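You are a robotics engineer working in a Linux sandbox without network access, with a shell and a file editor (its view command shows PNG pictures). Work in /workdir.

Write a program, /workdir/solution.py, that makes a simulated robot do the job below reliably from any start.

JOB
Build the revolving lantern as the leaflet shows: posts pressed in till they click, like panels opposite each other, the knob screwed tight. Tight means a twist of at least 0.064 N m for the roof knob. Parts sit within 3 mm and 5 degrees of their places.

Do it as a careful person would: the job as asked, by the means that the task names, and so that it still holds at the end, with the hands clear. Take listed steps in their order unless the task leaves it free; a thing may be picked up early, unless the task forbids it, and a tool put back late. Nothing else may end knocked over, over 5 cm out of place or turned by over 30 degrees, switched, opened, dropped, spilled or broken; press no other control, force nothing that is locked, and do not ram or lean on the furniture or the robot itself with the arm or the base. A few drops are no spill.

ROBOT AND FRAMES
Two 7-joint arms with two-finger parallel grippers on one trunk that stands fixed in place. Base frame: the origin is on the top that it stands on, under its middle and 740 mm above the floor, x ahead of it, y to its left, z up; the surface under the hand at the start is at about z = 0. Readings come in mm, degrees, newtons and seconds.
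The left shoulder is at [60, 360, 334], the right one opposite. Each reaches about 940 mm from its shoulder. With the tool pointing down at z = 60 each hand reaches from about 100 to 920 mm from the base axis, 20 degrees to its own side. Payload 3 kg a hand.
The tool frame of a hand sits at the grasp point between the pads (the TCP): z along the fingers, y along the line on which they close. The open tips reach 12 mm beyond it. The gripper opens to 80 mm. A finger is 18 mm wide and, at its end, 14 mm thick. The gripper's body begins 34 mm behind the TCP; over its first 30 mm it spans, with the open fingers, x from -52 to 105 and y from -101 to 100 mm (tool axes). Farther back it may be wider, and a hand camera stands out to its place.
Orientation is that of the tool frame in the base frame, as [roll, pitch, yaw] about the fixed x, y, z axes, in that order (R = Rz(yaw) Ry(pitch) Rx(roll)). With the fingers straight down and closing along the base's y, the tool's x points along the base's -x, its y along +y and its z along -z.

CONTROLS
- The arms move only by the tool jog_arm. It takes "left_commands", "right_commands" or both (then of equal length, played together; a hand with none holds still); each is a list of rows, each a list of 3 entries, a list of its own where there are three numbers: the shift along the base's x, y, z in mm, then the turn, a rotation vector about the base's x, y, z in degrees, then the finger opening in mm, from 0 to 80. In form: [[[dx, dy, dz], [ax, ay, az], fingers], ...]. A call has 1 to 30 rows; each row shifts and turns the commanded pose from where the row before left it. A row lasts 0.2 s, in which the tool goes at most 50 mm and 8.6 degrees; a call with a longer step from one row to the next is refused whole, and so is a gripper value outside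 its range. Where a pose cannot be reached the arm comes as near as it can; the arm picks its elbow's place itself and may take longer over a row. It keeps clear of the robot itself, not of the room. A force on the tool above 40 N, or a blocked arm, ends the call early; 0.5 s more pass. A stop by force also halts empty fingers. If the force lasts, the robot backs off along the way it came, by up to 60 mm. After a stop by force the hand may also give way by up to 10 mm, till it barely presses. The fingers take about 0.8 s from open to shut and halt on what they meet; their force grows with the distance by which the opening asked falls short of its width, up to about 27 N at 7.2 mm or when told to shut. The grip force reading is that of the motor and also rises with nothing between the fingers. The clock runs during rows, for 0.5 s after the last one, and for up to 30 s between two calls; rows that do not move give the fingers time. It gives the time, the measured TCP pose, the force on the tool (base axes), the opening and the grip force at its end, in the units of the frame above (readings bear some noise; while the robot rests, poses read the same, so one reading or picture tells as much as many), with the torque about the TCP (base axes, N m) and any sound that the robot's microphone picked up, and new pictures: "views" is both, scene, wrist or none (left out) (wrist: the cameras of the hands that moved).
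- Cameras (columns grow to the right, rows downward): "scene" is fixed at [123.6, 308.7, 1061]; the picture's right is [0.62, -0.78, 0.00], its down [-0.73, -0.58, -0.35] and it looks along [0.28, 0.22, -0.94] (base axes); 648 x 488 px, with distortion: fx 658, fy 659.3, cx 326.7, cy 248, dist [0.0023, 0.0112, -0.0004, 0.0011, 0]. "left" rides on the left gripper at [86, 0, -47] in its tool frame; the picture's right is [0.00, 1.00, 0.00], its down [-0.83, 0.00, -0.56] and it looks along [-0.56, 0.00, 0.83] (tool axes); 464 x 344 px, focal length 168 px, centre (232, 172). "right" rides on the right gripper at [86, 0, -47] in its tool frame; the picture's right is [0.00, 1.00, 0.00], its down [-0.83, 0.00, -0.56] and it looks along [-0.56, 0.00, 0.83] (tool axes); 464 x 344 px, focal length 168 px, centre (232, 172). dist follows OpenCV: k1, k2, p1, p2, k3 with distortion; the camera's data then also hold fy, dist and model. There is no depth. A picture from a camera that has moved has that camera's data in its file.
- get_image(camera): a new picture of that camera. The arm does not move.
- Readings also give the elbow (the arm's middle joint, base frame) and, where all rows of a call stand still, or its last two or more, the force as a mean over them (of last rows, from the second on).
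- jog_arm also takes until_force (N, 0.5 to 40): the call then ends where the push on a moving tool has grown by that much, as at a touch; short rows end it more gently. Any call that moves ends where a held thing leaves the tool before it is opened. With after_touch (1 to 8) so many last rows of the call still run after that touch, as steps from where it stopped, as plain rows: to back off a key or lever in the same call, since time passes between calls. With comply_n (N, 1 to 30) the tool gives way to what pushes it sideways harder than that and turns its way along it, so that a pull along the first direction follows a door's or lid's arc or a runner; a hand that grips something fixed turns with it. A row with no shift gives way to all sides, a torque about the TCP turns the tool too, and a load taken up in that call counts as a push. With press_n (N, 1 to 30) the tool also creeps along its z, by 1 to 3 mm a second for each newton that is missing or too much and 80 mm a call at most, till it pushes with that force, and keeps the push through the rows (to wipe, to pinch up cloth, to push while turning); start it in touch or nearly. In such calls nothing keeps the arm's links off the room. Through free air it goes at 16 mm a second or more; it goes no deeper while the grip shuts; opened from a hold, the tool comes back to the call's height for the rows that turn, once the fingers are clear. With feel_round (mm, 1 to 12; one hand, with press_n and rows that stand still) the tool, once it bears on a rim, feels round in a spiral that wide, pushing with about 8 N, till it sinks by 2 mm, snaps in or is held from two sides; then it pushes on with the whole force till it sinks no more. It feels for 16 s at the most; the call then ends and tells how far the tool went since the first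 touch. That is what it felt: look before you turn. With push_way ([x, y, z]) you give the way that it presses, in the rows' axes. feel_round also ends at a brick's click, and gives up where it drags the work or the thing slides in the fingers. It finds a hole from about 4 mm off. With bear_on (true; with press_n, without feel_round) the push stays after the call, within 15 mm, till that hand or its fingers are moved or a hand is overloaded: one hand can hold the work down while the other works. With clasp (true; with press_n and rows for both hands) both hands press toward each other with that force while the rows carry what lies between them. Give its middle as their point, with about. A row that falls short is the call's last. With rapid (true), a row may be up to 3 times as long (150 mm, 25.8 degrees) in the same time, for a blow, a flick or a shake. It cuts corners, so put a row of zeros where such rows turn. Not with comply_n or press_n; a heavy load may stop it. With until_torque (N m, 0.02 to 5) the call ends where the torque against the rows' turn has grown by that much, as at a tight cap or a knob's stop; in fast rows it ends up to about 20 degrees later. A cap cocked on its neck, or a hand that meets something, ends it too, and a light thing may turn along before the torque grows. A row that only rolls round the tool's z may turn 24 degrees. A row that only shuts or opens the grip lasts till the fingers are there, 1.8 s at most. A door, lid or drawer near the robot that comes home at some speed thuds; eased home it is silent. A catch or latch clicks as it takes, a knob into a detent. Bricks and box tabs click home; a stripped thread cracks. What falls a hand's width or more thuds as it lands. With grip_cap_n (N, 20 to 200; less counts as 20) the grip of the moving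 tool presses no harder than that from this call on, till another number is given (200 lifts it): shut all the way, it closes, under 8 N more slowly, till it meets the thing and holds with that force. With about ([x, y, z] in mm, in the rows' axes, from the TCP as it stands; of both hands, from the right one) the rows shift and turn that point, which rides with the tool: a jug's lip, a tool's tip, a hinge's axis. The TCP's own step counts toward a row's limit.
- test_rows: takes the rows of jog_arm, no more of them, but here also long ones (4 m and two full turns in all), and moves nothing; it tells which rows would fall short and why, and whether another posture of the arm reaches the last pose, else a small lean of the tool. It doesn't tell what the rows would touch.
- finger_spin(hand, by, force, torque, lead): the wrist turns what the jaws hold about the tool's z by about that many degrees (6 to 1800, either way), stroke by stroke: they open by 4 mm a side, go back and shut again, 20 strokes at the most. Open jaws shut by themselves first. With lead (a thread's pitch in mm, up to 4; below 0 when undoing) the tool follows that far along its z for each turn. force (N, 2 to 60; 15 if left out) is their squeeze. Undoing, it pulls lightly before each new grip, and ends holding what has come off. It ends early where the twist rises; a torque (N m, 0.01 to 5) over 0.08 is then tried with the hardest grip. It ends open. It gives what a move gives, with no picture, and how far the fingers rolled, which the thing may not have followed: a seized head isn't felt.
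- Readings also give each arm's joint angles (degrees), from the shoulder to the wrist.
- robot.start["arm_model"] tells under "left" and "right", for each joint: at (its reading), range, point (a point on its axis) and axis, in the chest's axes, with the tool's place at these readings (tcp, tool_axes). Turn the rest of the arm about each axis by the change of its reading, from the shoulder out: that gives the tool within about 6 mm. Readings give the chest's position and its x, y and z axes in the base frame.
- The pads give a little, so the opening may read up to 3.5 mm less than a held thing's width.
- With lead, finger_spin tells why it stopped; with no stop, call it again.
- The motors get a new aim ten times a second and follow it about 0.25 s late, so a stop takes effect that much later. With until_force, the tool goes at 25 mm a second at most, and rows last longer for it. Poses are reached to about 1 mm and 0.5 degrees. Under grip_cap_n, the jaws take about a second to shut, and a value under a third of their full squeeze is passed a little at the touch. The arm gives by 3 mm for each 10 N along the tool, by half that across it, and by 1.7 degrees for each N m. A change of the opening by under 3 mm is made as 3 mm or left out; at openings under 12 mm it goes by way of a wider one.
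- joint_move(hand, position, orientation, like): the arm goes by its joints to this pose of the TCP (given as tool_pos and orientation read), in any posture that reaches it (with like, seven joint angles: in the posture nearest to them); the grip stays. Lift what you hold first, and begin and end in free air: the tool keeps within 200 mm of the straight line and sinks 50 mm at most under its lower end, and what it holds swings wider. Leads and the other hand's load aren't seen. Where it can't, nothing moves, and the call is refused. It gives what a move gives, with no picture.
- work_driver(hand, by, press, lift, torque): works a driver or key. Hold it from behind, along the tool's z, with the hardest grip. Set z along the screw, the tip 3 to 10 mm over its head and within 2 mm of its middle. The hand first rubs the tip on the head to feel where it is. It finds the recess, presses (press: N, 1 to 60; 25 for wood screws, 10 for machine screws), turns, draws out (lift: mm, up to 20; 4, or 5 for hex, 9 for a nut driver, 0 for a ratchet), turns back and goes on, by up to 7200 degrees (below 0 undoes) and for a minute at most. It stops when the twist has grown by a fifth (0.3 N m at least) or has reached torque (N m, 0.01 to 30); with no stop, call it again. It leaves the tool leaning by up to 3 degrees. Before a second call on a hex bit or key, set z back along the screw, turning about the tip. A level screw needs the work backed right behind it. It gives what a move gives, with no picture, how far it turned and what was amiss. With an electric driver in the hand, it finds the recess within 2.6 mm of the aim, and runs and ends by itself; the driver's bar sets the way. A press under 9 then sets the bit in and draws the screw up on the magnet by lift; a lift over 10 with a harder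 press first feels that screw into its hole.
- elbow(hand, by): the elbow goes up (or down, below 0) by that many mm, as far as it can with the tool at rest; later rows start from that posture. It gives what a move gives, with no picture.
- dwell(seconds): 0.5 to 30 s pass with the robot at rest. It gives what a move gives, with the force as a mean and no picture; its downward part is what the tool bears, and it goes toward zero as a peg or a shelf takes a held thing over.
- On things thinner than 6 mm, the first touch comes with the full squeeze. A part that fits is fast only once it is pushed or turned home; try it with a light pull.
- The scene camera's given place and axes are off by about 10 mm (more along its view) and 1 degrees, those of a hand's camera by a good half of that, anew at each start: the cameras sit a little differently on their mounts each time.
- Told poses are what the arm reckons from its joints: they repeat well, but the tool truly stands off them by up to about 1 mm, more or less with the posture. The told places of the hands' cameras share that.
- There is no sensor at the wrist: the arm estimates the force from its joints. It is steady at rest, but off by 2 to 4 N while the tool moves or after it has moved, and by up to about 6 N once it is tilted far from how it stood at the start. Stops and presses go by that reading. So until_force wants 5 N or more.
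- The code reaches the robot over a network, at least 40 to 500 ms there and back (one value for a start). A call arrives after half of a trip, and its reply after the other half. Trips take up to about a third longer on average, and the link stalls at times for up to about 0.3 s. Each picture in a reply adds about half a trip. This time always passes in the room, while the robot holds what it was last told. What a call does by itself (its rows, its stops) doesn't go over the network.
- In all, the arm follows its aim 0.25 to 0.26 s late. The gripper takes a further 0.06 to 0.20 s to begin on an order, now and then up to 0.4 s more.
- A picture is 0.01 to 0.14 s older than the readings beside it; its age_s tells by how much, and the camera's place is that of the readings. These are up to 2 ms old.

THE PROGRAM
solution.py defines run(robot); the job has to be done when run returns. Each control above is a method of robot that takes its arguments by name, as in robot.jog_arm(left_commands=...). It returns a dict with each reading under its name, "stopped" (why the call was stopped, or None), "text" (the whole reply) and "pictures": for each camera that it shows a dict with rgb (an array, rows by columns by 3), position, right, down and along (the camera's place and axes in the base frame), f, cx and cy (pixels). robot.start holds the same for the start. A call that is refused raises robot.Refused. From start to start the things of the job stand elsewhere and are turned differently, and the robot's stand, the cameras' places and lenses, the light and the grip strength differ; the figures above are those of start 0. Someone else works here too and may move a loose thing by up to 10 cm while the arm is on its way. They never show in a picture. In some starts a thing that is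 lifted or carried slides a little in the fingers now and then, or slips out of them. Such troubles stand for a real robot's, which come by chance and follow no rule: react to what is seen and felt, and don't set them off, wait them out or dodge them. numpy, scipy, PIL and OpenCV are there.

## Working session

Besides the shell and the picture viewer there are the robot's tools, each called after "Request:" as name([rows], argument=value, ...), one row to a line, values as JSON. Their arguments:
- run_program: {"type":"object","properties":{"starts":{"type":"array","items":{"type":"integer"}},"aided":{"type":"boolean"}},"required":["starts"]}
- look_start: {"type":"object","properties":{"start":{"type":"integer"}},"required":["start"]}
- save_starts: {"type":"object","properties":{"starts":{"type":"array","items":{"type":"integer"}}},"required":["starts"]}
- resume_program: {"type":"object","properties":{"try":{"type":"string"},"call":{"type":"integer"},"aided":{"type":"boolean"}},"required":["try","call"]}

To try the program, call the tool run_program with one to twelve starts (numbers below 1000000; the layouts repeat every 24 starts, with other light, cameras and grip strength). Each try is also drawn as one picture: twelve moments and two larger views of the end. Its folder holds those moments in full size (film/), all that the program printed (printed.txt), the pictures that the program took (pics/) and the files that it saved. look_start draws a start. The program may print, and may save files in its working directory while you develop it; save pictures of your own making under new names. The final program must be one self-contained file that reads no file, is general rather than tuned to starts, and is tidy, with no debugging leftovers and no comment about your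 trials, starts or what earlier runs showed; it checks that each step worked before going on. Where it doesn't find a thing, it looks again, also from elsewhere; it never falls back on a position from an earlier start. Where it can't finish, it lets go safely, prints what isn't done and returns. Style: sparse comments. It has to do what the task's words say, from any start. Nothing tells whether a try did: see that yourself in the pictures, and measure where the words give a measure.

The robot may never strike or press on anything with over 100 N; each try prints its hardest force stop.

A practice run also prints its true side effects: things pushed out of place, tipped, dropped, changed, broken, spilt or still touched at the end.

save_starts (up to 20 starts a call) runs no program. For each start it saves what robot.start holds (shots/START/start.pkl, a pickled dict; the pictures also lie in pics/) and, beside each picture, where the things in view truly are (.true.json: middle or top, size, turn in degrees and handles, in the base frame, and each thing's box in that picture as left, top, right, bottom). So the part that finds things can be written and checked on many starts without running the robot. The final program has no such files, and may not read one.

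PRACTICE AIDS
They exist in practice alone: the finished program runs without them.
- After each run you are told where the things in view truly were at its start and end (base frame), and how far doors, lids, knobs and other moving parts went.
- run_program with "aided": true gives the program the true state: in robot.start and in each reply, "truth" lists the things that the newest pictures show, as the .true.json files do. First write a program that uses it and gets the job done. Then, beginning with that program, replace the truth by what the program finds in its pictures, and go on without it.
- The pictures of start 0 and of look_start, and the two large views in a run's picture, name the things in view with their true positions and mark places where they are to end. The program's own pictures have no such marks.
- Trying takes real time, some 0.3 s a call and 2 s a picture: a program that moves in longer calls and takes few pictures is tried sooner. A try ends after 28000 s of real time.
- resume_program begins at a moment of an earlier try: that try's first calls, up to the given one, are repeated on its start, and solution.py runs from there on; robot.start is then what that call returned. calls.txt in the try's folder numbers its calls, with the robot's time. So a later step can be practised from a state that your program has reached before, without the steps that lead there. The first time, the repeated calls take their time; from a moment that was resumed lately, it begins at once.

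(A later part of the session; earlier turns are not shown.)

```bash
cd /workdir; cat src/h_build.py
```

```text
# ---------------------------------------------------------------- building

# Height over its seat from which a part can strike, how far short of the seat it counts as in, and the push to send it home.
FITS = {"lamp": (8, 5, 8), "spindle": (16, 7, 0), "drum": (67, 6, 0), "post": (13, 7, 0), "panel": (110, 18, 6),
        "frame": (14, 7, 10), "roof": (10, 5, 10), "knob": (11, 9, 0)}
SIDES = [flat(yaw=yaw) @ flat(0, SOCKET, BASE_TOP) for yaw in SQUARE]
LEAD, TIGHT = 1.0, 0.064


class Builder(Righter):
    sure = False

    def loose(self, kind, colour=None):
        return [t for t in self.things if t.kind == kind and t.seat is None and colour in (None, t.colour)]

    def fitted(self, kind):
        return [t for t in self.things if t.kind == kind and t.seat is not None]

    def aim(self, load):
        view = load.arm.view()
        self.refit_held(load, view)
        share, frame = self.refit_lantern([view])
        if share < 0.65:
            share, frame = max((share, frame), self.refit_lantern([view], 8.0, (16, 10, 6, 3, 2)), key=lambda entry: entry[0])
        if share > 0.55:
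            self.place_lantern(frame)
        elif share < 0.42 and not self.sure:
            raise Lost(self.base, "is not seen where it was")

    def lower(self, load, seat, offset):
        """Brings the held part down on its seat; gives how far above it the part has stopped."""
        arm, entry = load.arm, FITS[load.thing.kind][0]

        def goal(height):
            return moved(self.base.frame @ seat, height * UP + offset) @ inverse(load.held)

        self.aim(load)
        for look, height in enumerate((entry + 14, entry + 6, entry + 8, entry + 8, entry + 8)):
            self.settle(arm, goal(height), look=True, until_force=10)
            self.aim(load)
            off = inverse(moved(self.base.frame @ seat, height * UP + offset)) @ load.frame
            self.note("off", off[:3, 3], turn_of(off))
            if look and np.linalg.norm(off[:2, 3]) < 1.8 and np.linalg.norm(turn_of(off)) < 1.5:
                break
        arm.go(goal(entry + 3), goal(2.8 if load.thing.kind == "post" else -6 - load.slid), step=5, until_force=7)
        self.note("in", load.frame[2, 3], arm=arm)
        self.check_load()
        return load.frame[2, 3] - seat[2, 3]

    def press(self, arm, force):
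        """Pushes down with that force and eases off, but not so far that the lantern is lifted; true at a click."""
        arm.jog(arm.rest_rows(9), press_n=force, push_way=[0, 0, -1])
        self.note("press", arm=arm)
        heard = arm.heard
        arm.go(moved(arm.tool, 0.3 * max(arm.force[2] - 6, 0) * UP), step=4, rest=1)
        return heard or arm.heard

    def click(self, load):
        """Lets go of a post and presses on its shoulders; a gripped post would jerk the drum off as it snaps in."""
        arm, shoulders = load.arm, apply(load.frame, (0, 0, 124.5))
        self.load, load.thing.frame = None, moved(load.frame, -2.8 * UP)
        arm.grip(32)
        tips = apply(arm.tool, (np.clip(-40 * arm.tool[2, 0], -8, 8), 0, 12))
        arm.go(moved(arm.tool, shoulders - tips), step=15)
        arm.grip(10)
        if not (load.clicked or any(self.press(arm, force) for force in (16, 24, 30, 30))):
            self.doubts.append("a post was not heard to click")
        arm.go(moved(arm.tool, 6 * UP), step=4)
        arm.grip(32)
        arm.go(moved(arm.tool, 32 * UP), step=15, look=True)

    def insert(self, load, seat):
        arm, kind = load.arm, load.thing.kind
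        entry, within, push = FITS[kind]
        for attempt, offset in enumerate(((0, 0), (0, 0), (2, 0), (-2, 0), (0, 1.5), (0, -1.5), (4, 0), (-4, 0))):
            offset = unit(arm.tool[:3, :2].T * (1, 1, 0)).T @ offset
            if kind == "drum" and attempt:
                offset = offset / 2 + self.spindle_tip(arm) - apply(self.base.frame @ seat, (0, 0, 66)) * (1, 1, 0)
            left = self.lower(load, seat, offset)
            load.clicked |= arm.heard
            if left < within:
                break
            self.note("MISS", kind, left)
            arm.go(moved(arm.tool, (max(entry - left, 0) + 18) * UP), step=6, look=True)
            self.check_load()
        else:
            raise Blocked("the %s does not go into its place" % kind)
        if push and left > 1:
            self.press(arm, push)

    def spindle_tip(self, arm):
        """Moves the drum out of the camera's way to see where the spindle points."""
        start = arm.tool
        arm.go(moved(start, -55 * start[:3, 0] * (1, 1, 0)), step=20, rest=1, look=True)
        self.check_load()
        frame = self.refit_leaning(self.fitted("spindle")[0], [arm.view()])[1]
        arm.go(start, step=20, rest=1, look=True)
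        return apply(frame, (0, 0, 104)) * (1, 1, 0)

    def deliver(self, load, seats, top):
        """Carries the held part to the best of the seats and puts it in; gives the seat's number and the part's frame there."""
        arm, kind = load.arm, load.thing.kind
        turned = [(index, seat @ flat(yaw=yaw)) for index, seat in enumerate(seats) for yaw in GRIPS[kind][4]]

        def test(arm, tool, slant, index, seat):
            return self.way(arm, moved(tool, -4 * UP), top) and (tool, index, seat)

        for _ in range(3):
            tools = [self.base.frame @ seat @ inverse(load.held) for _, seat in turned]
            prices = self.rate(arm, tools, load.gap + 14, self.space(load.thing), top)[0][0]
            choice = self.pick([(price, arm, tool, np.zeros(3), *entry) for price, tool, entry in zip(prices, tools, turned)], test)
            if not choice:
                break
            tool, index, seat = choice
            try:
                self.travel(arm, moved(tool, (FITS[kind][0] + 55) * UP), top, look=True)
                arm.make_way([moved(tool, -4 * UP)])
                self.insert(load, seat)
                return index, seat
            except Blocked as setback:
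                self.note("Blocked:", setback)
                self.shunned.append((arm, tool, np.zeros(3)))
                arm.go(moved(arm.tool, max(top - arm.tool[2, 3], 20) * UP), step=20)
        self.hindered.append((arm, load.thing))
        self.put_back(load)
        raise Lost(load.thing, "could not be brought to its place")

    def install(self, kind, seats, colour=None):
        """Puts a part of that kind on one of the seats, given in the base's frame, and tells on which."""
        thing, trouble = max(self.loose(kind, colour), key=lambda t: np.linalg.norm(t.slot[:2, 3]) if t.holder else 0), None
        self.sure = False
        for _ in range(8):
            try:
                if isinstance(trouble, Lost) and trouble.thing is self.base:
                    before = self.base.frame
                    self.find(self.base)
                    self.sure = apart(before, self.base.frame) < 4
                if trouble or kind == "knob":
                    self.find(thing)
                arm, grasp, slant, top, _ = self.prepare(thing, [self.base.frame @ seat for seat in seats])
                load = self.take(arm, thing, grasp, slant, top)
                index, seat = self.deliver(load, seats, top)
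                if kind == "post" and not self.fitted("post"):
                    self.make_room(load)
                if kind == "knob":
                    self.screw(load, seat)
                elif kind == "post":
                    self.click(load)
                else:
                    self.release()
                self.truth(arm, thing.kind, "base", "drum", near=self.base.place)
                self.confirm(arm, thing, seat)
                return index
            except Setback as setback:
                self.note("Setback:", setback)
                trouble = setback
                self.back_off()
        raise Failed("the %s could not be fitted: %s" % (kind, trouble))

    def confirm(self, arm, thing, seat):
        """Counts the part as fitted if the camera shows it in its seat, if need be from other sides."""
        left, views = thing.frame, [arm.view()]
        for again in (False, True):
            if again:
                arm.opening = 80.0
                views = self.look_at(arm, apply(left, (0, 0, 20)), (-50, 70), (200, 240, 280), -12) or views
            thing.seat, thing.frame = seat, self.base.frame @ seat
            share, frame = self.refit_lantern(views)
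            self.place_lantern(frame if share > 0.55 else self.base.frame)
            leaning = thing.kind in ("spindle", "drum")
            share, frame = self.refit_leaning(thing, views) if leaning else self.refit(thing, views, 1.0)
            off = inverse(thing.frame) @ frame
            self.note("seat", thing.kind, share, off[:3, 3], turn_of(off))
            if share > FAIR[thing.kind] - 0.05 and (leaning or np.linalg.norm(off[:3, 3]) < 3 and lean_of(off) < 4):
                if thing.kind in ("lamp", "roof"):
                    thing.seat = inverse(self.base.frame) @ frame
                    self.place_lantern(self.base.frame)
                thing.holder, thing.grip = None, "tip" if thing.kind == "drum" else thing.kind
                return
        thing.seat, thing.frame = None, left
        raise Lost(thing, "does not sit right")

    def straighten(self, thing):
        """Sets the spindle, or the drum with it, upright where it has tipped in the lamp's hole; false if it is gone."""
        views, best = [self.active.view()], 0.0
        for _ in range(6):
            upright = self.base.frame @ thing.seat
            share, frame = self.refit_leaning(thing, views)
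            best = max(best, share)
            self.truth(self.active, thing.kind, "base", near=self.base.place)
            try:
                if share < FAIR[thing.kind] - 0.05:
                    self.active.opening = 80.0
                    views = self.look_at(self.active, apply(upright, (0, 0, 55)), (-30, 60), (170, 200, 240), -26) or views
                elif lean_of(frame) < 2:
                    return True
                else:
                    thing.frame = frame
                    plan = self.choose(thing, [upright])
                    if not plan:
                        break
                    arm, grasp, slant, top, _ = plan
                    load = self.seize(arm, thing, grasp, slant, top)
                    arm.go(upright @ inverse(load.held), step=2, swing=1, rest=2)
                    self.release()
                    views = [arm.view()]
            except Setback as setback:
                self.note("Setback:", setback)
                self.back_off()
                views = [self.active.view()]
            share, frame = self.refit_lantern(views)
            self.place_lantern(frame if share > 0.55 else self.base.frame)
        self.doubts.append("the %s may not stand upright" % thing.kind)
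        return best > FAIR[thing.kind] - 0.15

    def keep_drum(self):
        """Makes sure that the drum is still on its spindle, and puts it back there if it is not."""
        drum, = self.fitted("drum")
        if not self.straighten(drum):
            seat, drum.seat, drum.grip = drum.seat, None, "drum"
            self.find(drum)
            self.straighten(*self.fitted("spindle"))
            self.install("drum", [seat])

    def awkwardness(self, places):
        """The left arm's strain at the hardest of the later steps, with the lantern at each of these places."""
        holds = [[side @ pose((0, 0, 101), downward(yaw, tilt)) for yaw in (0, 180) for tilt in (0, 10)] for side in SIDES]
        holds.append([pose((0, 0, 210), downward(yaw)) for yaw in SQUARE])
        tools = np.array([flat(*place, 0, yaw_of(self.base.frame)) @ np.array(holds) for place in places])
        return self.arms[0].strain(tools.reshape(-1, 4, 4)).reshape(tools.shape[:3]).min(2).max(1)

    def make_room(self, load):
        """Slides the lantern by its first post away from the robot, where no hand could finish it."""
        arm, place = load.arm, self.base.place[:2]
        if self.awkwardness([place])[0] < 3:
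            return
        free = self.clearance(self.base, *[t for t in self.things if t.seat is not None], load.thing)
        tall = np.minimum(cv2.distanceTransform((self.clutter < 90).astype(np.uint8), cv2.DIST_L2, 5), 45) * CELL
        spots = GRID[::3, ::3][free[::3, ::3] > 104]
        way = place + np.linspace(0.25, 1, 8)[:, None, None] * (spots - place)
        spots = np.vstack([place, spots[free[cells(way)].min(0) > min(102, free[cells(place)] - 3)]])
        spots = spots[np.argsort(np.linalg.norm(spots - place, axis=1))[:200]]
        price = 8 * self.awkwardness(spots) + 0.1 * np.linalg.norm(spots - place, axis=1) - 0.4 * tall[cells(spots)]
        start = arm.tool
        arm.go(moved(start, np.append(spots[price.argmin()] - place, 0)), step=8, rest=1, until_force=16)
        self.note("dragged", spots[price.argmin()], arm=arm)
        self.place_lantern(arm.tool @ inverse(start) @ self.base.frame)

    def spin(self, arm, by, torque):
        """Turns the knob along its thread; gives how far, and whether it stopped at that torque."""
        reading = arm.call("finger_spin", hand=arm.hand, by=by, force=15, torque=torque, lead=np.sign(by) * LEAD)
        arm.opening = float(GRIPS["knob"][2])
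        self.note("spin", arm=arm)
        return abs(reading["fingers rolled"]), "torque" in (reading["stopped"] or "")

    def screw(self, load, seat):
        """Runs the knob down until it is seen on the roof and a second, harder try turns it no further."""
        arm, knob, self.load = load.arm, load.thing, None
        for _ in range(8):
            stopped = self.spin(arm, 1800, TIGHT * 1.5)[1]
            turned, tight = self.spin(arm, 60, TIGHT * 2) if stopped else (0, False)
            view, home = arm.view(), self.base.frame @ seat
            share, knob.frame = max((self.refit(knob, [view], 1.5, (3, 2, 2), moved(home, z * UP)) for z in range(0, 8)),
                                    key=lambda entry: entry[0])
            self.note("knob", share, knob.place - home[:3, 3])
            self.truth(arm, "knob", near=self.base.place)
            if share < FAIR["knob"] - 0.2 or tight and turned < 20:
                break
        cocked = tight and share > FAIR["knob"] and knob.place[2] - home[2, 3] > 3.5
        if cocked:
            self.spin(arm, -1800, TIGHT * 3)
        arm.grip(GRIPS["knob"][2])
        arm.go(moved(arm.tool, 50 * UP), step=15, look=True)
        if cocked or not tight:
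            raise Lost(knob, "is not tight on the roof")

    def build(self):
        self.install("lamp", [flat(z=14)])
        axis = flat(*self.fitted("lamp")[0].seat[:2, 3])
        self.install("spindle", [axis @ flat(z=20)])
        self.straighten(*self.fitted("spindle"))
        self.install("drum", [axis @ flat(z=58)])
        sockets = [flat(*corner, 9) for corner in CORNERS]
        while sockets:
            sockets.pop(self.install("post", sockets))
        self.keep_drum()
        first = self.install("panel", SIDES, "red")
        self.install("panel", [SIDES[first - 2]], "red")
        sides = [SIDES[first - 1], SIDES[first - 3]]
        while sides:
            sides.pop(self.install("panel", sides, "yellow"))
        self.install("frame", [flat(z=132)])
        self.straighten(*self.fitted("drum"))
        self.install("roof", [flat(z=136)])
        self.install("knob", [self.fitted("roof")[0].seat @ flat(z=61)])

    def retire(self):
        """Lets go of what is held and takes the hand away."""
        if self.active:
            try:
                self.back_off()
                self.park(self.active)
            except (Failed, self.robot.Refused) as trouble:
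                self.doubts.append("the %s hand may not be clear: %s" % (self.active.hand, trouble))
```

```bash
cd /workdir; cat src/g_handle.py
```

```text
# ---------------------------------------------------------------- handling

class Load:
    """A thing in the fingers, with its frame in the tool's."""

    def __init__(self, arm, thing, held, slant):
        self.arm, self.thing, self.gap = arm, thing, arm.gap
        self.held = self.origin = held
        self.source, self.slant, self.slid, self.clicked = thing.frame, slant, 0.0, False
        width = GRIPS[thing.grip][1]
        self.least = width - 3.7 if thing.grip == "drum" else max(1.2, min(self.gap - 2.5, 0.7 * self.gap, width - 4))

    @property
    def frame(self):
        return self.arm.tool @ self.held


# Grasp points in the part's frame (the surest first), its width there, the opening to come with, the hand's tilts,
# and the yaws at which the part looks alike.
ROUND, SQUARE = np.arange(0, 360, 10), np.arange(0, 360, 90)
GRIPS = {"lamp": ([(0, 0, 21), (0, 0, 21)], 36, 52, (0, -12, 12, -18, -25, -34, -42, -47, 24), ROUND),
         "spindle": ([(0, 0, 76), (0, 0, 102.5)], 6, 26, (0, -12, 12, -24, -34, -44), ROUND),
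         "drum": ([(0, 0, 39)], 56, 76, (0, -12, 12), ROUND),
         "post": ([(0, 0, 108), (0, 0, 114)], 18, 36, (0, -10, 10, -20, -35), SQUARE),
         "panel": ([(0, 0, 91), (0, 0, 101), (0, 0, 115)], 3, 18, (0, -10, 10, -20), (0, 180)),
         "frame": ([(0, 54, 12.3)], 28, 48, (0, -10, 10, -20, -32), SQUARE),
         "roof": ([(0, 0, 55.5)], 22, 42, (0, -10, 10, -20), SQUARE),
         "knob": ([(0, 0, 13)], 26, 44, (0,), ROUND),
         "tip": ([(0, 0, 71)], 4, 22, (0, -10, 10), ROUND)}


def tip_depth(tilt):
    return 12 * np.cos(np.radians(tilt)) + 9 * abs(np.sin(np.radians(tilt)))


def grasps(thing):
    """Tool poses in the part's frame, each with its price."""
    kind = thing.grip
    points, _, _, tilts, _ = GRIPS[kind]
    yaws = {"frame": (0, 180), "roof": (0, 15, -15, 30, -30)}.get(kind, (0,))
    for (rank, point), tilt, yaw in itertools.product(enumerate(points), tilts, yaws):
        shift = np.zeros(3)
        if kind in ("lamp", "frame", "roof", "tip") or (kind == "spindle" and rank):
            shift[[0, 2]] = -(10 - 9 * rank if kind == "lamp" else 6) * np.sin(np.radians(tilt)), tip_depth(tilt) - 12
        yield pose(point + turn((0, 0, yaw)) @ shift, downward(yaw, tilt)), 3 * rank ** 2 + abs(tilt) / 12 + abs(wrap(yaw, 180)) / 30
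    if thing.fallen and kind in RODS:
        lean = lean_of(thing.frame)
        for z, tilt in itertools.product((112, 100) if kind == "post" else (74, 64), (45, 50, 35, 20, 0, -20)):
            aside = max(least_height(tilt - lean) - apply(thing.frame, (0, 0, z))[2], 0)
            if aside < 11.5:
                yield pose((-aside, 0, z), downward(0, tilt)), abs(tilt) / 12 + aside / 4


def knee(tool):
    """How far a hand has to go straight up to be clear of what it has gripped."""
    return 42 if tool[2, 3] > 70 else 18


def raised(tool, rise, slant):
    """The pose `rise` further up a way that starts between the fingers and then leans by `slant`."""
    between = UP - tool[2, 1] * tool[:3, 1]
    aside = min(rise, knee(tool)) * (between / max(between[2], 0.3) - UP) * (1, 1, 0)
    return moved(tool, rise * UP + aside + np.interp(rise, (knee(tool), 108), (0, 90)) * slant)


class Handler:
    def __init__(self, robot):
        self.robot = robot
        self.arms = [Arm(robot, hand) for hand in HANDS]
        self.things, self.base, self.active, self.load = [], None, None, None
        self.clutter = np.zeros(GRID.shape[:2], np.float32)
        self.shunned, self.hindered, self.doubts, self.caution = [], [], [], 0.0
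        self.body = (robot_shape([arm.shoulder for arm in self.arms]), np.eye(4))

    def note(self, *words, **data):
        pass

    def space(self, *without):
        return Space(height_map([(t.shape, t.frame) for t in self.things if t not in without]), self.clutter)

    def around(self, position, *without, radius=260):
        return [self.body] + [(t.shape, t.frame) for t in self.things
                              if t not in without and np.linalg.norm(t.place[:2] - position[:2]) < radius]

    def polar(self, arm, bearing, radius, z, tilt=0.0):
        return pose(arm.shoulder * (1, 1, 0) + turn((0, 0, bearing)) @ (radius, 0, z), downward(bearing, tilt))

    def travel(self, arm, goal, height=260.0, look=False):
        route = self.way(arm, goal, height)
        if route is None:
            height = max(height, 300) + 60
            arm.go(moved(arm.tool, max(height - arm.tool[2, 3], 1) * UP))
            self.note("JOINT MOVE", arm.refusal, arm=arm)
            arm.swing(moved(goal, max(height - goal[2, 3], 0) * UP))
        else:
            arm.go(*route[:-1])
        self.check_load()
        if arm.reading["stopped"]:
            self.note("BUMP", arm=arm)
            self.caution += 40
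            raise Blocked("the %s hand met something on its way" % arm.hand)
        arm.raise_elbow()
        self.settle(arm, goal, look)

    def way(self, arm, goal, height, start=(), onward=()):
        """A route through `start` to the goal that clears all things and that the arm can follow, also `onward`."""
        here, load = start[-1] if start else arm.tool, self.load
        space = self.space(*[load.thing] if load else [])
        carried = load.thing.points(load.held) if load and load.arm is arm else NOTHING
        inward, ahead = unit((arm.shoulder - here[:3, 3]) * (1, 1, 0)), np.array([1.0, 0, 0])
        routes, height = [], height + self.caution
        for detour, side, reach, least in ((0, ahead, 2000, 230), (0, ahead, 520, 230), (90, ahead, 2000, 230), (130, inward, 2000, 230),
                                           (180, ahead, 2000, 230), (200, inward, 2000, 0), (200, unit(inward + ahead), 2000, 0)):
            lead = [here, moved(here, detour * side)]
            rise = max(space.headroom(lead, arm.opening, carried), min(height, least)) - here[2, 3]
            lead = [moved(tool, max(rise, 0) * UP) for tool in lead]
            z = max(height, space.headroom(arm.arc(lead[1], goal, height, reach), arm.opening, carried))
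            route = lead * (detour > 0) + arm.arc(lead[1], goal, z, reach) + [goal]
            routes.append((z + 25 * (reach < 2000) + 2 * detour, route))
        for _, route in sorted(routes, key=lambda entry: entry[0]):
            if arm.reaches(list(start) + route + list(onward)):
                return route
        return None

    def settle(self, arm, goal, look=False, **options):
        for _ in range(3):
            arm.go(goal, step=35, rest=1, look=look, **options)
            self.check_load()
            if apart(arm.tool, goal) < 3 and not arm.reading["stopped"]:
                return
            if arm.reading["stopped"]:
                break
        self.note("short", arm=arm)
        raise Blocked("the %s hand could not get to %s" % (arm.hand, goal[:3, 3].round()))

    def park(self, arm):
        self.unwind(arm)
        self.travel(arm, self.polar(arm, 150 if arm.hand == "left" else -60, 480, 360, -30), 360)
        self.unwind(arm)

    def unwind(self, arm):
        """Brings an elbow that has swung out back over its shoulder."""
        self.note("posture", arm.hand, arm.swivel(), arm.joints.round(), arm.solve([arm.tool])[0][0].round())
        if (arm.swivel() > 85 or abs(arm.joints[2]) > 75) and not self.load:
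            arm.go(moved(arm.tool, max(380 - arm.tool[2, 3], 1) * UP))
            bearing, radius = arm.bearing(arm.tool[:3, 3])
            if arm.tool[2, 3] > 300:
                with contextlib.suppress(Blocked):
                    arm.swing(self.polar(arm, bearing, np.clip(radius, 440, 560), 380, -10))
            self.note("UNWOUND", arm.hand, arm.swivel(), arm.joints.round(), arm=arm)

    def use(self, arm):
        if self.active not in (None, arm):
            self.park(self.active)
        self.active = arm
        self.unwind(arm)

    def rate(self, arm, tools, gap, space, top, carried=None):
        """The prices of coming down to the tool poses from the height `top`, a row for each way, and the ways' slants."""
        tools = np.array(tools)
        own, cost = arm.strain(tools), np.full(len(tools), 80.0)
        if (own < 20).any():
            cost[own < 20] = space.cost(arm, tools[own < 20], gap)
        bearing, radius = self.arms[0].bearing(tools[:, :3, 3])
        prices, slants = np.full((4, len(tools)), 99.0), np.zeros((4, len(tools), 3))
        for row, side in enumerate((None, 0, 65, -65)):
            which = np.flatnonzero((cost < 50) & (side is None or (radius < 290) & (carried is not None)))
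            if not len(which):
                break
            if row:
                angle = np.radians(bearing + side)
                slants[row] = 0.9 * np.column_stack([np.cos(angle), np.sin(angle), 0 * angle])
            rises = (18, 45, 75, 108, 200) if row else (45, 100, 200)
            way = np.array([raised(tools[k], np.clip(top - tools[k, 2, 3], 0, rise), slants[row, k])
                            for rise in rises for k in which])
            strain = np.maximum(own[which], arm.strain(way).reshape(len(rises), -1).max(0))
            passing = space.cost(arm, way, gap, carried).reshape(len(rises), -1).max(0) + 0.8 if row else 0
            prices[row, which] = strain + 60 * (strain >= 20) + np.maximum(cost[which], passing) + 0.8 * (row > 0)
        return prices, slants

    def pick(self, options, test):
        """What `test` gives for the cheapest option (price, arm, tool, slant, ...) that passes it."""
        def mark(arm, tool, slant):
            return np.concatenate([[arm.shoulder[1]], 1.6 * tool[:3, :3].ravel(), tool[:3, 3] / 60, slant])

        options = [option for option in options if option[0] < 56]
        marks = np.reshape([mark(*option[1:4]) for option in options], (-1, 16))
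        prices = np.array([option[0] for option in options])
        for entry in self.shunned:
            prices += 15 * np.exp(-0.5 * ((marks - mark(*entry)) ** 2).sum(1))
        for _ in range(min(len(options), 90)):
            k = prices.argmin()
            result = test(*options[k][1:])
            self.note("==" if result else "  no", options[k][1].hand, float(options[k][0]), "tilt %.0f yaw %.0f" % (180 - lean_of(options[k][2]), yaw_of(options[k][2])),
                      options[k][3][:2], "" if result else options[k][1].refusal[22:])
            if result:
                return result
            prices += 3 * np.exp(-((marks - marks[k]) ** 2).sum(1))
            prices[k] = np.inf
        return None

    def refit(self, thing, views, shift=3.0, reaches=(6, 4, 2, 2), frame=None):
        """The share of the thing's edges that the views show near where it was, and its frame there."""
        frame = thing.frame if frame is None else frame
        x, share, layout = refine(thing.kind, frame, views, self.around(frame[:3, 3], thing), shift, reaches)
        self.note("refit", thing.kind, x, share, entries=layout(x))
        return share, layout(x)[0][3]

    def refit_leaning(self, thing, views):
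        """Like refit, for the spindle or the drum in its place, which may have tipped to the wall of the lamp's hole."""
        upright = self.base.frame @ thing.seat
        others = self.around(thing.place, thing, *[t for t in self.things if t.kind == "spindle"])

        def layout(x):
            frame = swayed(upright, x, (0, 0, 29 - thing.seat[2, 3]))
            return [(view, view.camera, thing.shape, frame, others) for view in views]

        starts = [np.zeros(6)] + [np.append(np.zeros(3), turn((0, 0, yaw)) @ (3.5, 0, 0)) for yaw in range(0, 360, 30)]
        x, share, _ = max((fit(layout, (0.5, 0.5, 0.5, 3, 3, 0.1), (3, 2, 2), start) for start in starts), key=lambda entry: entry[1])
        self.note("leaning", thing.kind, x, share, entries=layout(x))
        return share, layout(x)[0][3]

    def refit_lantern(self, views, shift=2.0, reaches=(5, 3, 2, 2)):
        held = [self.load.thing] if self.load else []
        parts = [self.base] + [t for t in self.things if t.seat is not None and t not in held
                               and t.kind in ("post", "panel", "frame", "roof")]
        others = self.around(self.base.place, *parts, *held) + [(t.shape, self.load.frame) for t in held]
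        hiders = [others + [(t.shape, t.frame) for t in parts if t is not part] for part in parts]
        start = moved(self.base.frame, -self.base.place[2] * UP)

        def layout(x):
            frame = swayed(start, x)
            return [(view, view.camera, part.shape, frame if part is self.base else frame @ part.seat, hider)
                    for view in views for part, hider in zip(parts, hiders)]

        x, share, _ = fit(layout, (shift, shift, 0.3, 0.05, 0.05, shift), reaches)
        self.note("lantern", x, share, entries=layout(x))
        return share, swayed(start, x)

    def place_lantern(self, frame):
        self.base.frame = flat(*frame[:3, 3], yaw_of(frame))
        for part in self.things:
            if part.seat is not None:
                part.frame = self.base.frame @ part.seat

    def refit_held(self, load, view):
        """Measures how the thing lies in the fingers, where it may have slid."""
        thing, panel = load.thing, load.thing.kind == "panel"
        others = self.around(view.tool[:3, 3], thing)
        spin = 2.0 if thing.kind == "roof" else 0.4
        swing = 0.3 if thing.kind in SLIM else 0.8
        down = -view.tool[2, :3] * (1, 0, 1)

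        def attempt(slide, pitch, give):
            origin = nudge([*(slide * down), 0, pitch, 0]) @ load.origin
            spread = (0.2, 0.3, give, swing, 0.2, spin) if panel else (0.7 * give, 0.3, 0.7 * give, swing, give, spin)
            x, share, level = fit(lambda x: [(view, view.camera, thing.shape, view.tool @ nudge(x) @ origin, others)],
                                  spread, (4, 3, 2, 2))
            held = nudge(x) @ origin
            if panel:
                level = 0.012 * support(held, 1) + share
            return share + level, share, held

        def support(held, end):
            return np.interp(view.project(apply(view.tool @ held, ends[end]))[1], *supports[end])

        if panel:
            ends, supports = panel_ends(view, load.origin)
        worth, share, held = attempt(0, 0, 1)
        slides = (0,) if thing.kind == "spindle" else (0, 3, 6, 10, 14, 18, -4)
        pitches = (0,) if panel or thing.kind == "spindle" and down[0] < -0.5 else (0, -5, 5)
        best = max((attempt(slide, pitch, 2) for slide in slides for pitch in pitches), key=lambda entry: entry[0])
        self.note("held", thing.kind, share, worth, best[0], entries=[(view, view.camera, thing.shape, view.tool @ held, others)])
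        if best[0] > worth + 0.17 and best[1] > FAIR[thing.kind] - 0.12:
            _, share, held = best
            self.note("SLID", (held @ inverse(load.origin))[:3, 3], turn_of(held @ inverse(load.origin)))
            load.origin, load.slid = held, load.slid + max((held - load.origin)[:3, 3] @ down, 0)
        if panel:
            pitch = max(np.arange(-9, 9, 0.2), key=lambda p: support(nudge([0, 0, 0, 0, p, 0]) @ held, 0) - 0.5 * abs(p))
            held = nudge([0, 0, 0, 0, np.sign(pitch) * max(abs(pitch) - 0.3, 0), 0]) @ held
            self.note("  pitch", pitch)
        if share > FAIR[thing.kind] - 0.15:
            load.held = held
        self.check(load)

    def plan(self, thing, seats):
        """Ways to take the thing, each with the ways to bring it to one of the frames `seats`."""
        _, width, opening, _, alike = GRIPS[thing.grip]
        space, plans = self.space(thing), []
        for arm, (grasp, price) in itertools.product(self.arms, grasps(thing)):
            holds = [flat(yaw=yaw) @ grasp for yaw in alike]
            top = 170 + grasp[2, 3]
            tools = thing.frame @ np.array(holds)
            if (tools[:, 2, 2] > -0.5).all():
                continue
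            take, slants = self.rate(arm, tools, opening, space, top, thing.points(inverse(grasp)))
            take += 25 * np.abs(tools[:, 2, 1]) * thing.fallen
            if take.min() > 56:
                continue
            give = self.rate(arm, [seat @ hold for seat in seats for hold in holds], width + 12, space, top)[0][0]
            goals = [seats[j // len(holds)] @ holds[j % len(holds)] for j in np.argsort(give)[:6] if give[j] < 56]
            price += give.min() + 0.2 * (arm is not self.active) + 15 * self.hindered.count((arm, thing))
            plans += [(price + take[row, i], arm, tools[i], slants[row, i], top, goals)
                      for row, i in np.argwhere(take < 56)]
        return plans

    def feasible(self, arm, grasp, slant, top, goals):
        """Asks the robot whether it reaches all the way down to the grasp and on to one of the goals."""
        self.use(arm)
        way = [raised(grasp, rise, slant) for rise in (max(top - grasp[2, 3], 130), 108, 55, knee(grasp))]
        there = self.way(arm, way[0], 200, onward=way[1:] + [grasp] + way[::-1])
        for goal in goals if there else []:
            if self.way(arm, goal, top, there):
                return arm, grasp, slant, top, goal
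        return None

    def choose(self, thing, seats, most=56):
        return self.pick([plan for plan in self.plan(thing, seats) if plan[0] < most], self.feasible)

    def seize(self, arm, thing, grasp, slant, top, opening=None):
        """Comes down on the thing with some looks at it and grips it."""
        arm.opening = float(opening or GRIPS[thing.grip][2])
        views, planned, hold = [], thing.frame, inverse(thing.frame) @ grasp
        above = raised(grasp, max(top - grasp[2, 3], 130), slant)
        for side in (70, -70) * (thing.kind in SLIM and not thing.fallen):
            aside = moved(above, side * above[:3, 1])
            if not views and arm.strain([aside])[0] < 10 and self.way(arm, aside, 200):
                self.travel(arm, aside, 200, look=True)
                views.append(arm.view())
        self.travel(arm, above, 200)
        arm.make_way([raised(grasp, rise, slant) for rise in (108, 80, 55, knee(grasp), 0)])
        try:
            for rise, reaches in ((108, (8, 5, 3, 2)), (55, (5, 3, 2, 2))):
                self.settle(arm, raised(thing.frame @ hold, rise, slant), look=True, **({"until_force": 12} if rise < 100 else {}))
                views.append(arm.view())
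                share, frame = self.refit(thing, views, reaches=reaches) if thing.seat is None else self.refit_leaning(thing, views)
                if share < FAIR[thing.kind] - 0.15 or apart(frame, planned) > 12:
                    raise Lost(thing, "is not where it was")
                thing.frame = frame
            grasp = thing.frame @ hold
            arm.go(raised(grasp, knee(grasp), slant), grasp, step=9, rest=1, until_force=9)
            self.note("down", (inverse(grasp) @ arm.tool)[:3, 3], arm=arm)
            if apart(arm.tool, grasp) > 4.5:
                raise Blocked("the %s hand was stopped over the %s" % (arm.hand, thing.kind))
        except Failed as trouble:
            if isinstance(trouble, Blocked):
                self.shunned.append((arm, grasp, slant))
            self.withdraw(arm, thing.frame @ hold, slant)
            raise Lost(thing, "could not be reached: %s" % trouble)
        held = inverse(arm.tool) @ thing.frame
        arm.grip(GRIPS["drum"][1] - 5 if thing.grip == "drum" else 0)
        self.note("shut", arm=arm)
        held[1, 3] -= apply(held, hold[:3, 3])[1]
        self.load = Load(arm, thing, held, slant)
        return self.load

    def withdraw(self, arm, grasp, slant):
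        rises = [rise for rise in (knee(grasp), 108, 170) if rise > arm.tool[2, 3] - grasp[2, 3]]
        arm.go(arm.tool, *[raised(grasp, rise, slant) for rise in rises], step=30)

    def take(self, arm, thing, grasp, slant, top, opening=None):
        """Grips the thing and lifts the hand to the height `top`."""
        load, grasp = self.seize(arm, thing, grasp, slant, top, opening), arm.tool
        try:
            self.check_load()
            if thing.kind in SLIM and not thing.fallen and lean_of(thing.frame) > 1.5:
                load.source = flat(*thing.place, yaw_of(thing.frame))
                grasp = load.source @ inverse(load.held)
                arm.go(grasp, step=3, swing=1.5, rest=1)
            arm.go(raised(grasp, knee(grasp), slant), raised(grasp, knee(grasp) + 8, slant), step=7, look=bool(thing.holder))
            self.check_load()
            if thing.holder and self.holder_hangs(load):
                self.set_down(load)
                raise Lost(thing, "is stuck in its holder")
            arm.go(raised(grasp, 108, slant), raised(grasp, max(top - grasp[2, 3], 109), slant), step=30)
            self.check_load()
        except Lost:
            arm.opening = float(opening or GRIPS[thing.grip][2])
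            self.withdraw(arm, grasp, slant)
            raise
        return load

    def holder_hangs(self, load):
        holder, view = load.thing.holder, load.arm.view()
        others = [(load.thing.shape, load.frame)] + self.around(holder.place, holder, load.thing)
        stays, hangs = (refine_group([(holder.shape, np.eye(4))], frame, [view], others, (5, 5, 2, 3, 3, 3), reaches=(9, 6, 3, 2))[0]
                        for frame in (holder.frame, load.frame @ inverse(load.source) @ holder.frame))
        self.note("holder", stays, hangs)
        return hangs > max(stays + 0.1, 0.6)

    def check_load(self):
        load = self.load
        if load and load.arm.gap < load.least:
            self.load = None
            self.note("LOST", load.thing.kind, arm=load.arm)
            load.thing.frame = flat(*load.frame[:2, 3])
            raise Lost(load.thing, "is not in the fingers")

    def release(self, rise=60.0):
        load, self.load = self.load, None
        arm, load.thing.frame = load.arm, load.frame
        arm.grip(load.gap + (10 if load.thing.kind == "panel" else 14))
        arm.go(moved(arm.tool, rise * UP), step=15, look=True)

    def put_back(self, load):
        """Sets the held thing down where it was taken from."""
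        arm, goal = load.arm, load.source @ inverse(load.held)
        arm.go(moved(arm.tool, max(250 - arm.tool[2, 3], 1) * UP), step=15)
        self.travel(arm, raised(goal, 130, load.slant), max(goal[2, 3] + 170, 250))
        arm.go(raised(goal, 108, load.slant), raised(goal, knee(goal), load.slant), step=8, until_force=7)
        self.set_down(load)
        self.withdraw(arm, goal, load.slant)

    def set_down(self, load):
        load.arm.go(moved(load.source @ inverse(load.held), -UP), step=8, until_force=7)
        self.load, load.thing.frame = None, load.source
        load.arm.grip(load.gap + 14)

    def back_off(self):
        """Sets down what is held, in its old place if that can be done, and lifts the hand clear."""
        arm = self.active
        try:
            if self.load:
                self.put_back(self.load)
        except Failed:
            if self.load:
                arm.go(moved(arm.tool, (15 - arm.tool[2, 3]) * UP), step=8, until_force=6)
                self.release()
        arm.go(moved(arm.tool, max(240 - arm.tool[2, 3], 1) * UP), step=25, until_force=15)
```

```bash
cd /workdir; cat src/d_arm.py; cat dev/dlib.py dev/e9.py
```

```text
# ---------------------------------------------------------------- arms

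MOUNT = np.array([86.0, 0.0, -47.0])
MOUNT_AXES = turn((0, -34.24, 0)) @ turn((0, 0, 90))
HAND_CORNERS = np.array([(x, y, z) for z in (-42, -85) for x, y in
                         ((110, 0), (-54, 0), (22, 102), (22, -102), (-22, 102), (-22, -102))])


class Failed(Exception):
    pass


class Setback(Failed):
    """Something went wrong that another try may mend."""


class Blocked(Setback):
    pass


class Lost(Setback):
    def __init__(self, thing, how):
        super().__init__("the %s %s" % (thing.kind, how))
        self.thing = thing


class Arm:
    def __init__(self, robot, hand):
        self.robot, self.hand, self.reading = robot, hand, robot.start
        model = robot.start["arm_model"][hand]
        self.axes = unit(model["axis"])
        self.points = np.array(model["point"]) + robot.start["chest position"]
        self.rest = np.array(model["at"])
        self.limits = np.array(model["range"])
        axes = Rotation.from_matrix(np.transpose(model["tool_axes"])).as_matrix()
        self.rest_tool = pose(np.add(model["tcp"], robot.start["chest position"]), axes)
        self.shoulder = self.points[0]
        self.sense = np.sign(self.axes[0, 2])
        self.opening = 80.0
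        self.refusal = None
        self.lens = np.zeros(6)

    @property
    def tool(self):
        angles = self.reading[self.hand + "_orientation"]
        return pose(self.reading[self.hand + "_tool_pos"], Rotation.from_euler("xyz", angles, degrees=True).as_matrix())

    @property
    def gap(self):
        return self.reading[self.hand + "_finger_gap"]

    @property
    def force(self):
        return np.array(self.reading[self.hand + "_wrist_force"])

    @property
    def joints(self):
        return np.array(self.reading[self.hand + "_joint angles"])

    @property
    def heard(self):
        return any(word in line for line in self.reading["text"].split("\n") if line.startswith("heard")
                   for word in ("snap", "click"))

    def chain(self, joints):
        """Tool poses and each joint's axis and point, for many sets of joint angles."""
        frames = np.tile(np.eye(4), (len(joints), 1, 1))
        axes, points = [], []
        for axis, point, angle in zip(self.axes, self.points, np.radians(joints - self.rest).T):
            axes.append(frames[:, :3, :3] @ axis)
            points.append(frames[:, :3, :3] @ point + frames[:, :3, 3])
            link = np.tile(np.eye(4), (len(joints), 1, 1))
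            link[:, :3, :3] = Rotation.from_rotvec(angle[:, None] * axis).as_matrix()
            link[:, :3, 3] = point - link[:, :3, :3] @ point
            frames = frames @ link
        return frames @ self.rest_tool, np.stack(axes, 1), np.stack(points, 1)

    def bearing(self, position):
        offset = np.asarray(position)[..., :2] - self.shoulder[:2]
        return np.degrees(np.arctan2(offset[..., 1], offset[..., 0])), np.linalg.norm(offset, axis=-1)

    def solve(self, tools):
        """Elbow-up joint angles for many tool poses, and how far each falls short."""
        tools = np.asarray(tools)
        heading = self.bearing(tools[:, :3, 3] - 200 * tools[:, :3, 2])[0]
        yaw = np.degrees(np.arctan2(-tools[:, 0, 1], tools[:, 1, 1]))
        joints = np.tile([0.0, 15.0, 0.0, 115.0, 0.0, 50.0, 0.0], (len(tools), 1))
        joints[:, 0] = self.sense * heading
        joints[:, 6] = wrap(self.sense * (heading - yaw) + 45) - 45
        for _ in range(30):
            reached, axes, points = self.chain(joints)
            twist = Rotation.from_matrix(tools[:, :3, :3] @ reached[:, :3, :3].transpose(0, 2, 1)).as_rotvec()
            error = np.hstack([(tools - reached)[:, :3, 3], 300 * twist])
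            slopes = np.concatenate([np.cross(axes, reached[:, None, :3, 3] - points), 300 * axes], 2)
            slopes[:, 2] = 0
            step = np.linalg.solve(slopes @ slopes.transpose(0, 2, 1) + 150 * np.eye(7), slopes @ error[..., None])[..., 0]
            joints += np.degrees(step) / np.maximum(1, np.abs(step).max(1, keepdims=True) / 0.3)
            joints[:, 3] = np.clip(joints[:, 3], 30, 200)
        return joints, np.linalg.norm(error, axis=1)

    def strain(self, tools):
        """Zero for an easy pose; grows near the arm's limits and the robot's body, and is 20 or more beyond them."""
        tools = np.asarray(tools)
        joints, short = self.solve(tools)
        low = (np.array([-140, -180, -1, 50, -80, -10, -145]) - joints) / np.array([15, 20, 1, 16, 50, 18, 43])
        high = (joints - np.array([140, 75, 1, 159, 80, 150, 55])) / np.array([15, 20, 1, 12, 50, 18, 43])
        high[:, 3] = np.minimum(high[:, 3], 1.24)
        over = np.maximum(np.maximum(low, high), 0)
        wrist = tools[:, :3, 3] - 210 * tools[:, :3, 2]
        corners = HAND_CORNERS @ tools[:, :3, :3].transpose(0, 2, 1) + tools[:, None, :3, 3]
        near = [(350 - np.linalg.norm(wrist - self.shoulder, axis=1)) / 72,
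                (np.where(corners[..., 2] < 160, 106, 85) - self.bearing(corners)[1]).max(1) / 18]
        column = self.shoulder[:2] * (1, -1)
        near.append((210 - np.linalg.norm(wrist[:, :2] - column, axis=1)) / 26)
        near.append((130 - np.linalg.norm(corners[..., :2] - column, axis=2).min(1)) / 20)
        near.append((85 - np.linalg.norm(corners[..., :2], axis=2).min(1)) / 30)
        near.append((170 - np.linalg.norm(wrist[:, :2], axis=1)) / 40)
        over = np.column_stack([over, np.maximum(np.transpose(near), 0)])
        beyond = (over[:, :-4] > 1.25).any(1) | (over > 2.2).any(1)
        return (over ** 2).sum(1) * 2.5 + 20 * beyond + np.minimum(short / 2, 50) * (short > 2)

    def rows(self, tools, start=None, step=45.0, swing=8.0):
        rows, last = [], self.tool if start is None else start
        for tool in tools:
            shift, twist, count = stride(last, tool, step, swing)
            rows += [[shift.tolist(), twist.tolist(), float(self.opening)]] * count
            last = tool
        return rows

    def rest_rows(self, count):
        return [[[0.0] * 3, [0.0] * 3, float(self.opening)]] * count

    def call(self, name, **arguments):
        self.reading = getattr(self.robot, name)(**arguments)
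        return self.reading

    def jog(self, rows, look=False, **options):
        """Plays the rows; true if all of them ran without a stop."""
        for first in range(0, len(rows), 30):
            if look and first + 30 >= len(rows):
                options["views"] = "wrist"
            self.call("jog_arm", **{self.hand + "_commands": rows[first:first + 30]}, **options)
            if self.reading["stopped"] or "out of reach" in self.reading["text"]:
                return False
        return True

    def go(self, *tools, step=45.0, swing=8.0, rest=0, look=False, **options):
        return self.jog(self.rows(tools, None, step, swing) + self.rest_rows(rest + look), look, **options)

    def grip(self, opening, **options):
        self.opening = float(np.clip(opening, 0, 80))
        return self.jog(self.rest_rows(2), **options)

    def view(self):
        picture = self.reading.get("pictures", {}).get(self.hand)
        if picture is None:
            picture = self.robot.get_image(camera=self.hand)["pictures"][self.hand]
        view = View(picture, self.hand, self.tool, self.gap)
        view.told = pose(apply(self.tool, MOUNT), view.told[:3, :3])
        view.camera = view.told @ nudge(self.lens)
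        return view

    def arc(self, start, goal, height, reach):
        """Poses from over the start to over the goal: round the shoulder, within `reach` and without winding the wrist up."""
        (a0, r0), (a1, r1) = self.bearing(start[:3, 3]), self.bearing(goal[:3, 3])
        yaws, leans = [], []
        for tool, angle in ((start, a0), (goal, a1)):
            yaw = np.degrees(np.arctan2(-tool[0, 1], tool[1, 1]))
            yaws.append(angle - self.sense * (wrap(self.sense * (angle - yaw) + 45) - 45))
            leans.append(turn_of(downward(yaw).T @ tool[:3, :3]))
        z0, z1 = max(start[2, 3], height), max(goal[2, 3], height)
        count = int(max(1, np.ceil(abs(a1 - a0) / 20), np.ceil(abs(yaws[1] - yaws[0]) / 40)))
        tools = []
        for t in np.linspace(0, 1, count + 1):
            angle, radius = np.radians(a0 + t * (a1 - a0)), r0 + t * (r1 - r0)
            radius += (np.clip(radius, 380, reach) - radius) * min(1, 2.5 * min(t, 1 - t)) * min(1, abs(a1 - a0) / 40)
            x, y = self.shoulder[:2] + radius * np.array([np.cos(angle), np.sin(angle)])
            axes = downward(yaws[0] + t * (yaws[1] - yaws[0])) @ turn(leans[0] + t * (leans[1] - leans[0]))
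            tools.append(pose((x, y, z0 + t * (z1 - z0)), axes))
        return tools

    def reaches(self, tools):
        try:
            reply = self.robot.test_rows(**{self.hand + "_commands": self.rows(tools, None, 2000, 170)})
        except self.robot.Refused:
            return False
        self.refusal = reply["text"][:200]
        return "every row is in reach" in reply["text"]

    def swing(self, tool):
        angles = Rotation.from_matrix(tool[:3, :3]).as_euler("xyz", degrees=True)
        try:
            self.call("joint_move", hand=self.hand, position=tool[:3, 3].tolist(), orientation=angles.tolist(),
                      like=self.solve([tool])[0][0].tolist())
        except self.robot.Refused:
            raise Blocked("the %s hand has no way to %s" % (self.hand, tool[:3, 3].round()))

    def elbows(self):
        """Where the elbow is, and where it would be in the plain posture."""
        return self.chain(np.vstack([self.joints, self.solve([self.tool])[0]]))[2][:, 3]

    def swivel(self):
        return float(np.linalg.norm(np.subtract(*self.elbows())))

    def make_way(self, tools):
        """Shifts the elbow until the poses can be reached."""
        for by in (-25.0, -35.0, 60.0):
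            if self.reaches(tools):
                return
            with contextlib.suppress(self.robot.Refused):
                self.call("elbow", hand=self.hand, by=by)

    def raise_elbow(self):
        now, plain = self.elbows()
        if np.linalg.norm(plain - now) > 70 and plain[2] > now[2] + 3:
            self.call("elbow", hand=self.hand, by=float(plain[2] - now[2]))

import pickle, traceback, time
np.set_printoptions(precision=2, suppress=True, linewidth=190)
NAMES={'lantern base':'base','round lamp':'lamp','brass spindle':'spindle','picture drum':'drum','top frame':'frame','lantern roof':'roof','grooved post':'post','roof knob':'knob','red lantern panel':'panel','yellow lantern panel':'panel'}
class Logged:
    LOG=[]; VIEWS=[]; TEXT=[]
    def note(self,*words,arm=None,entries=None,**data):
        s=' '.join(('%.2f'%w if isinstance(w,float) else str(w)) for w in words)
        if arm is not None:
            r=arm.reading; extra=[l for l in r['text'].split('\n') if l.strip() and not l.startswith(('clock','left_','right_','chest','left joints','right joints','stops so'))]
            s+=' %s t%.0f %s F%s M%s gap %.1f/%.0f %s'%(arm.hand[0],r['clock'],arm.tool[:3,3].round(1),arm.force,r[arm.hand+'_moment'],arm.gap,r[arm.hand+'_grasp_force'],' | '.join(extra)[:260])
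        if entries is not None:
            names={id(v):k for k,v in SHAPES.items()}; E=[]
            for e in entries:
                if not any(e[0] is v for v in self.VIEWS): self.VIEWS.append(e[0])
                E.append(([e[0] is v for v in self.VIEWS].index(True),e[1],names.get(id(e[2])),e[3],[(names.get(id(a)),b) for a,b in e[4]]))
            s='#%d '%len(self.LOG)+s; self.LOG.append(E)
        self.TEXT.append(s); open('notes.txt','a').write(s+'\n')
    def dump(self):
        V=[dict(v.__dict__,rgb=v.rgb.astype(np.uint8),fingers=None) for v in self.VIEWS]
        pickle.dump((V,self.LOG),open('log.pkl','wb'))
    def truth(self,arm,*kinds,near=None):
        for t in arm.reading.get('truth',[]):
            if NAMES.get(t['name']) in kinds and (near is None or np.hypot(*(np.array(t['centre'][:2])-near[:2]))<110): self.note('    truth',t['name'],t['centre'],t['yaw'],t['tilt'],t['foot_top_z'])
    def check(self,load):
        h={'lamp':12,'spindle':52,'drum':29,'post':68.5,'panel':54,'frame':5.5,'roof':36,'knob':18}[load.thing.kind]; c=apply(load.frame,(0,0,h))
        for t in load.arm.reading.get('truth',[]):
            if NAMES.get(t['name'])==load.thing.kind and np.linalg.norm(c-t['centre'])<30: self.note('    err',load.thing.kind,((t['centre']-c)@load.arm.tool[:3,:3]).round(1),'tilt',t['tilt'],'%.1f'%lean_of(load.frame))
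    def from_truth(self,tr):
        T=[]
        for t in tr:
            k=NAMES.get(t['name']); c=t['centre']
            if not k:
                if 'leaflet' in t['name']:
                    loc=apply(inverse(flat(c[0],c[1],0,t['yaw'])),lift(GRID,0)); m=(abs(loc[...,0])<210)&(abs(loc[...,1])<97)
                    self.clutter[m]=np.maximum(self.clutter[m],np.minimum((loc[...,1][m]+97)*1.9,265))
                elif 'hold' not in t['name']:
                    loc=apply(inverse(flat(c[0],c[1],0,t['yaw'])),lift(GRID,0)); m=(abs(loc[...,0])<t['size'][0]/2+2)&(abs(loc[...,1])<t['size'][1]/2+2)
                    self.clutter[m]=np.maximum(self.clutter[m],t['foot_top_z'][1])
                continue
            F=flat(c[0],c[1],t['foot_top_z'][0],t['yaw'])
            if k=='knob': F=flat(c[0],c[1],13,t['yaw'])@pose((0,0,0),turn((0,90,0)))@pose((0,0,-18))
            T.append(Thing(k,F,t['name'].split()[0] if k=='panel' else None))
        P=sorted([t for t in T if t.kind=='post'],key=lambda t:t.place[0]); T.append(Thing('rack',flat(*P[1].place[:2],0,yaw_of(P[1].frame)+90)))
        P=[t for t in T if t.kind=='panel']; T.append(Thing('stand',flat(*np.mean([p.place[:2] for p in P],0),0,yaw_of(P[0].frame))))
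        self.things=T; self.base=[t for t in T if t.kind=='base'][0]
        self.table=(GRID[...,1]<max(t.place[1] for t in T)+70)&(GRID[...,0]<700)
    def compare(self):
        for t in self.robot.start.get('truth',[]):
            k=NAMES.get(t['name']); C=[u for u in self.things if u.kind==k and (u.colour or '') in t['name']]
            if C:
                d=min(np.hypot(*(apply(u.frame,(0,0,18))-t['centre'])[:2]) for u in C)
                if d>4: self.note('    OFF',t['name'],'%.0f'%d)
        pickle.dump(self.robot.start.get('truth',[]),open('truth.pkl','wb'))
class Dev(Logged,Builder):
    def find(self,thing,least=0.55):
        try: super().find(thing,least)
        finally:
            self.truth(self.active,thing.kind,near=thing.place)
            self.note('found',thing.kind,apply(thing.frame,(0,0,{'lamp':12,'spindle':52,'drum':29,'post':68.5,'knob':18}.get(thing.kind,0))),lean_of(thing.frame))
def run(robot):
    d=Dev(robot)
    try: d.survey(); d.compare(); d.build(); d.note('DONE')
    except Exception: d.note('EXC',traceback.format_exc()[-900:])
    try: d.retire()
    except Exception: d.note('EXC',traceback.format_exc()[-900:])
    d.note('doubts',d.doubts); d.dump()
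```

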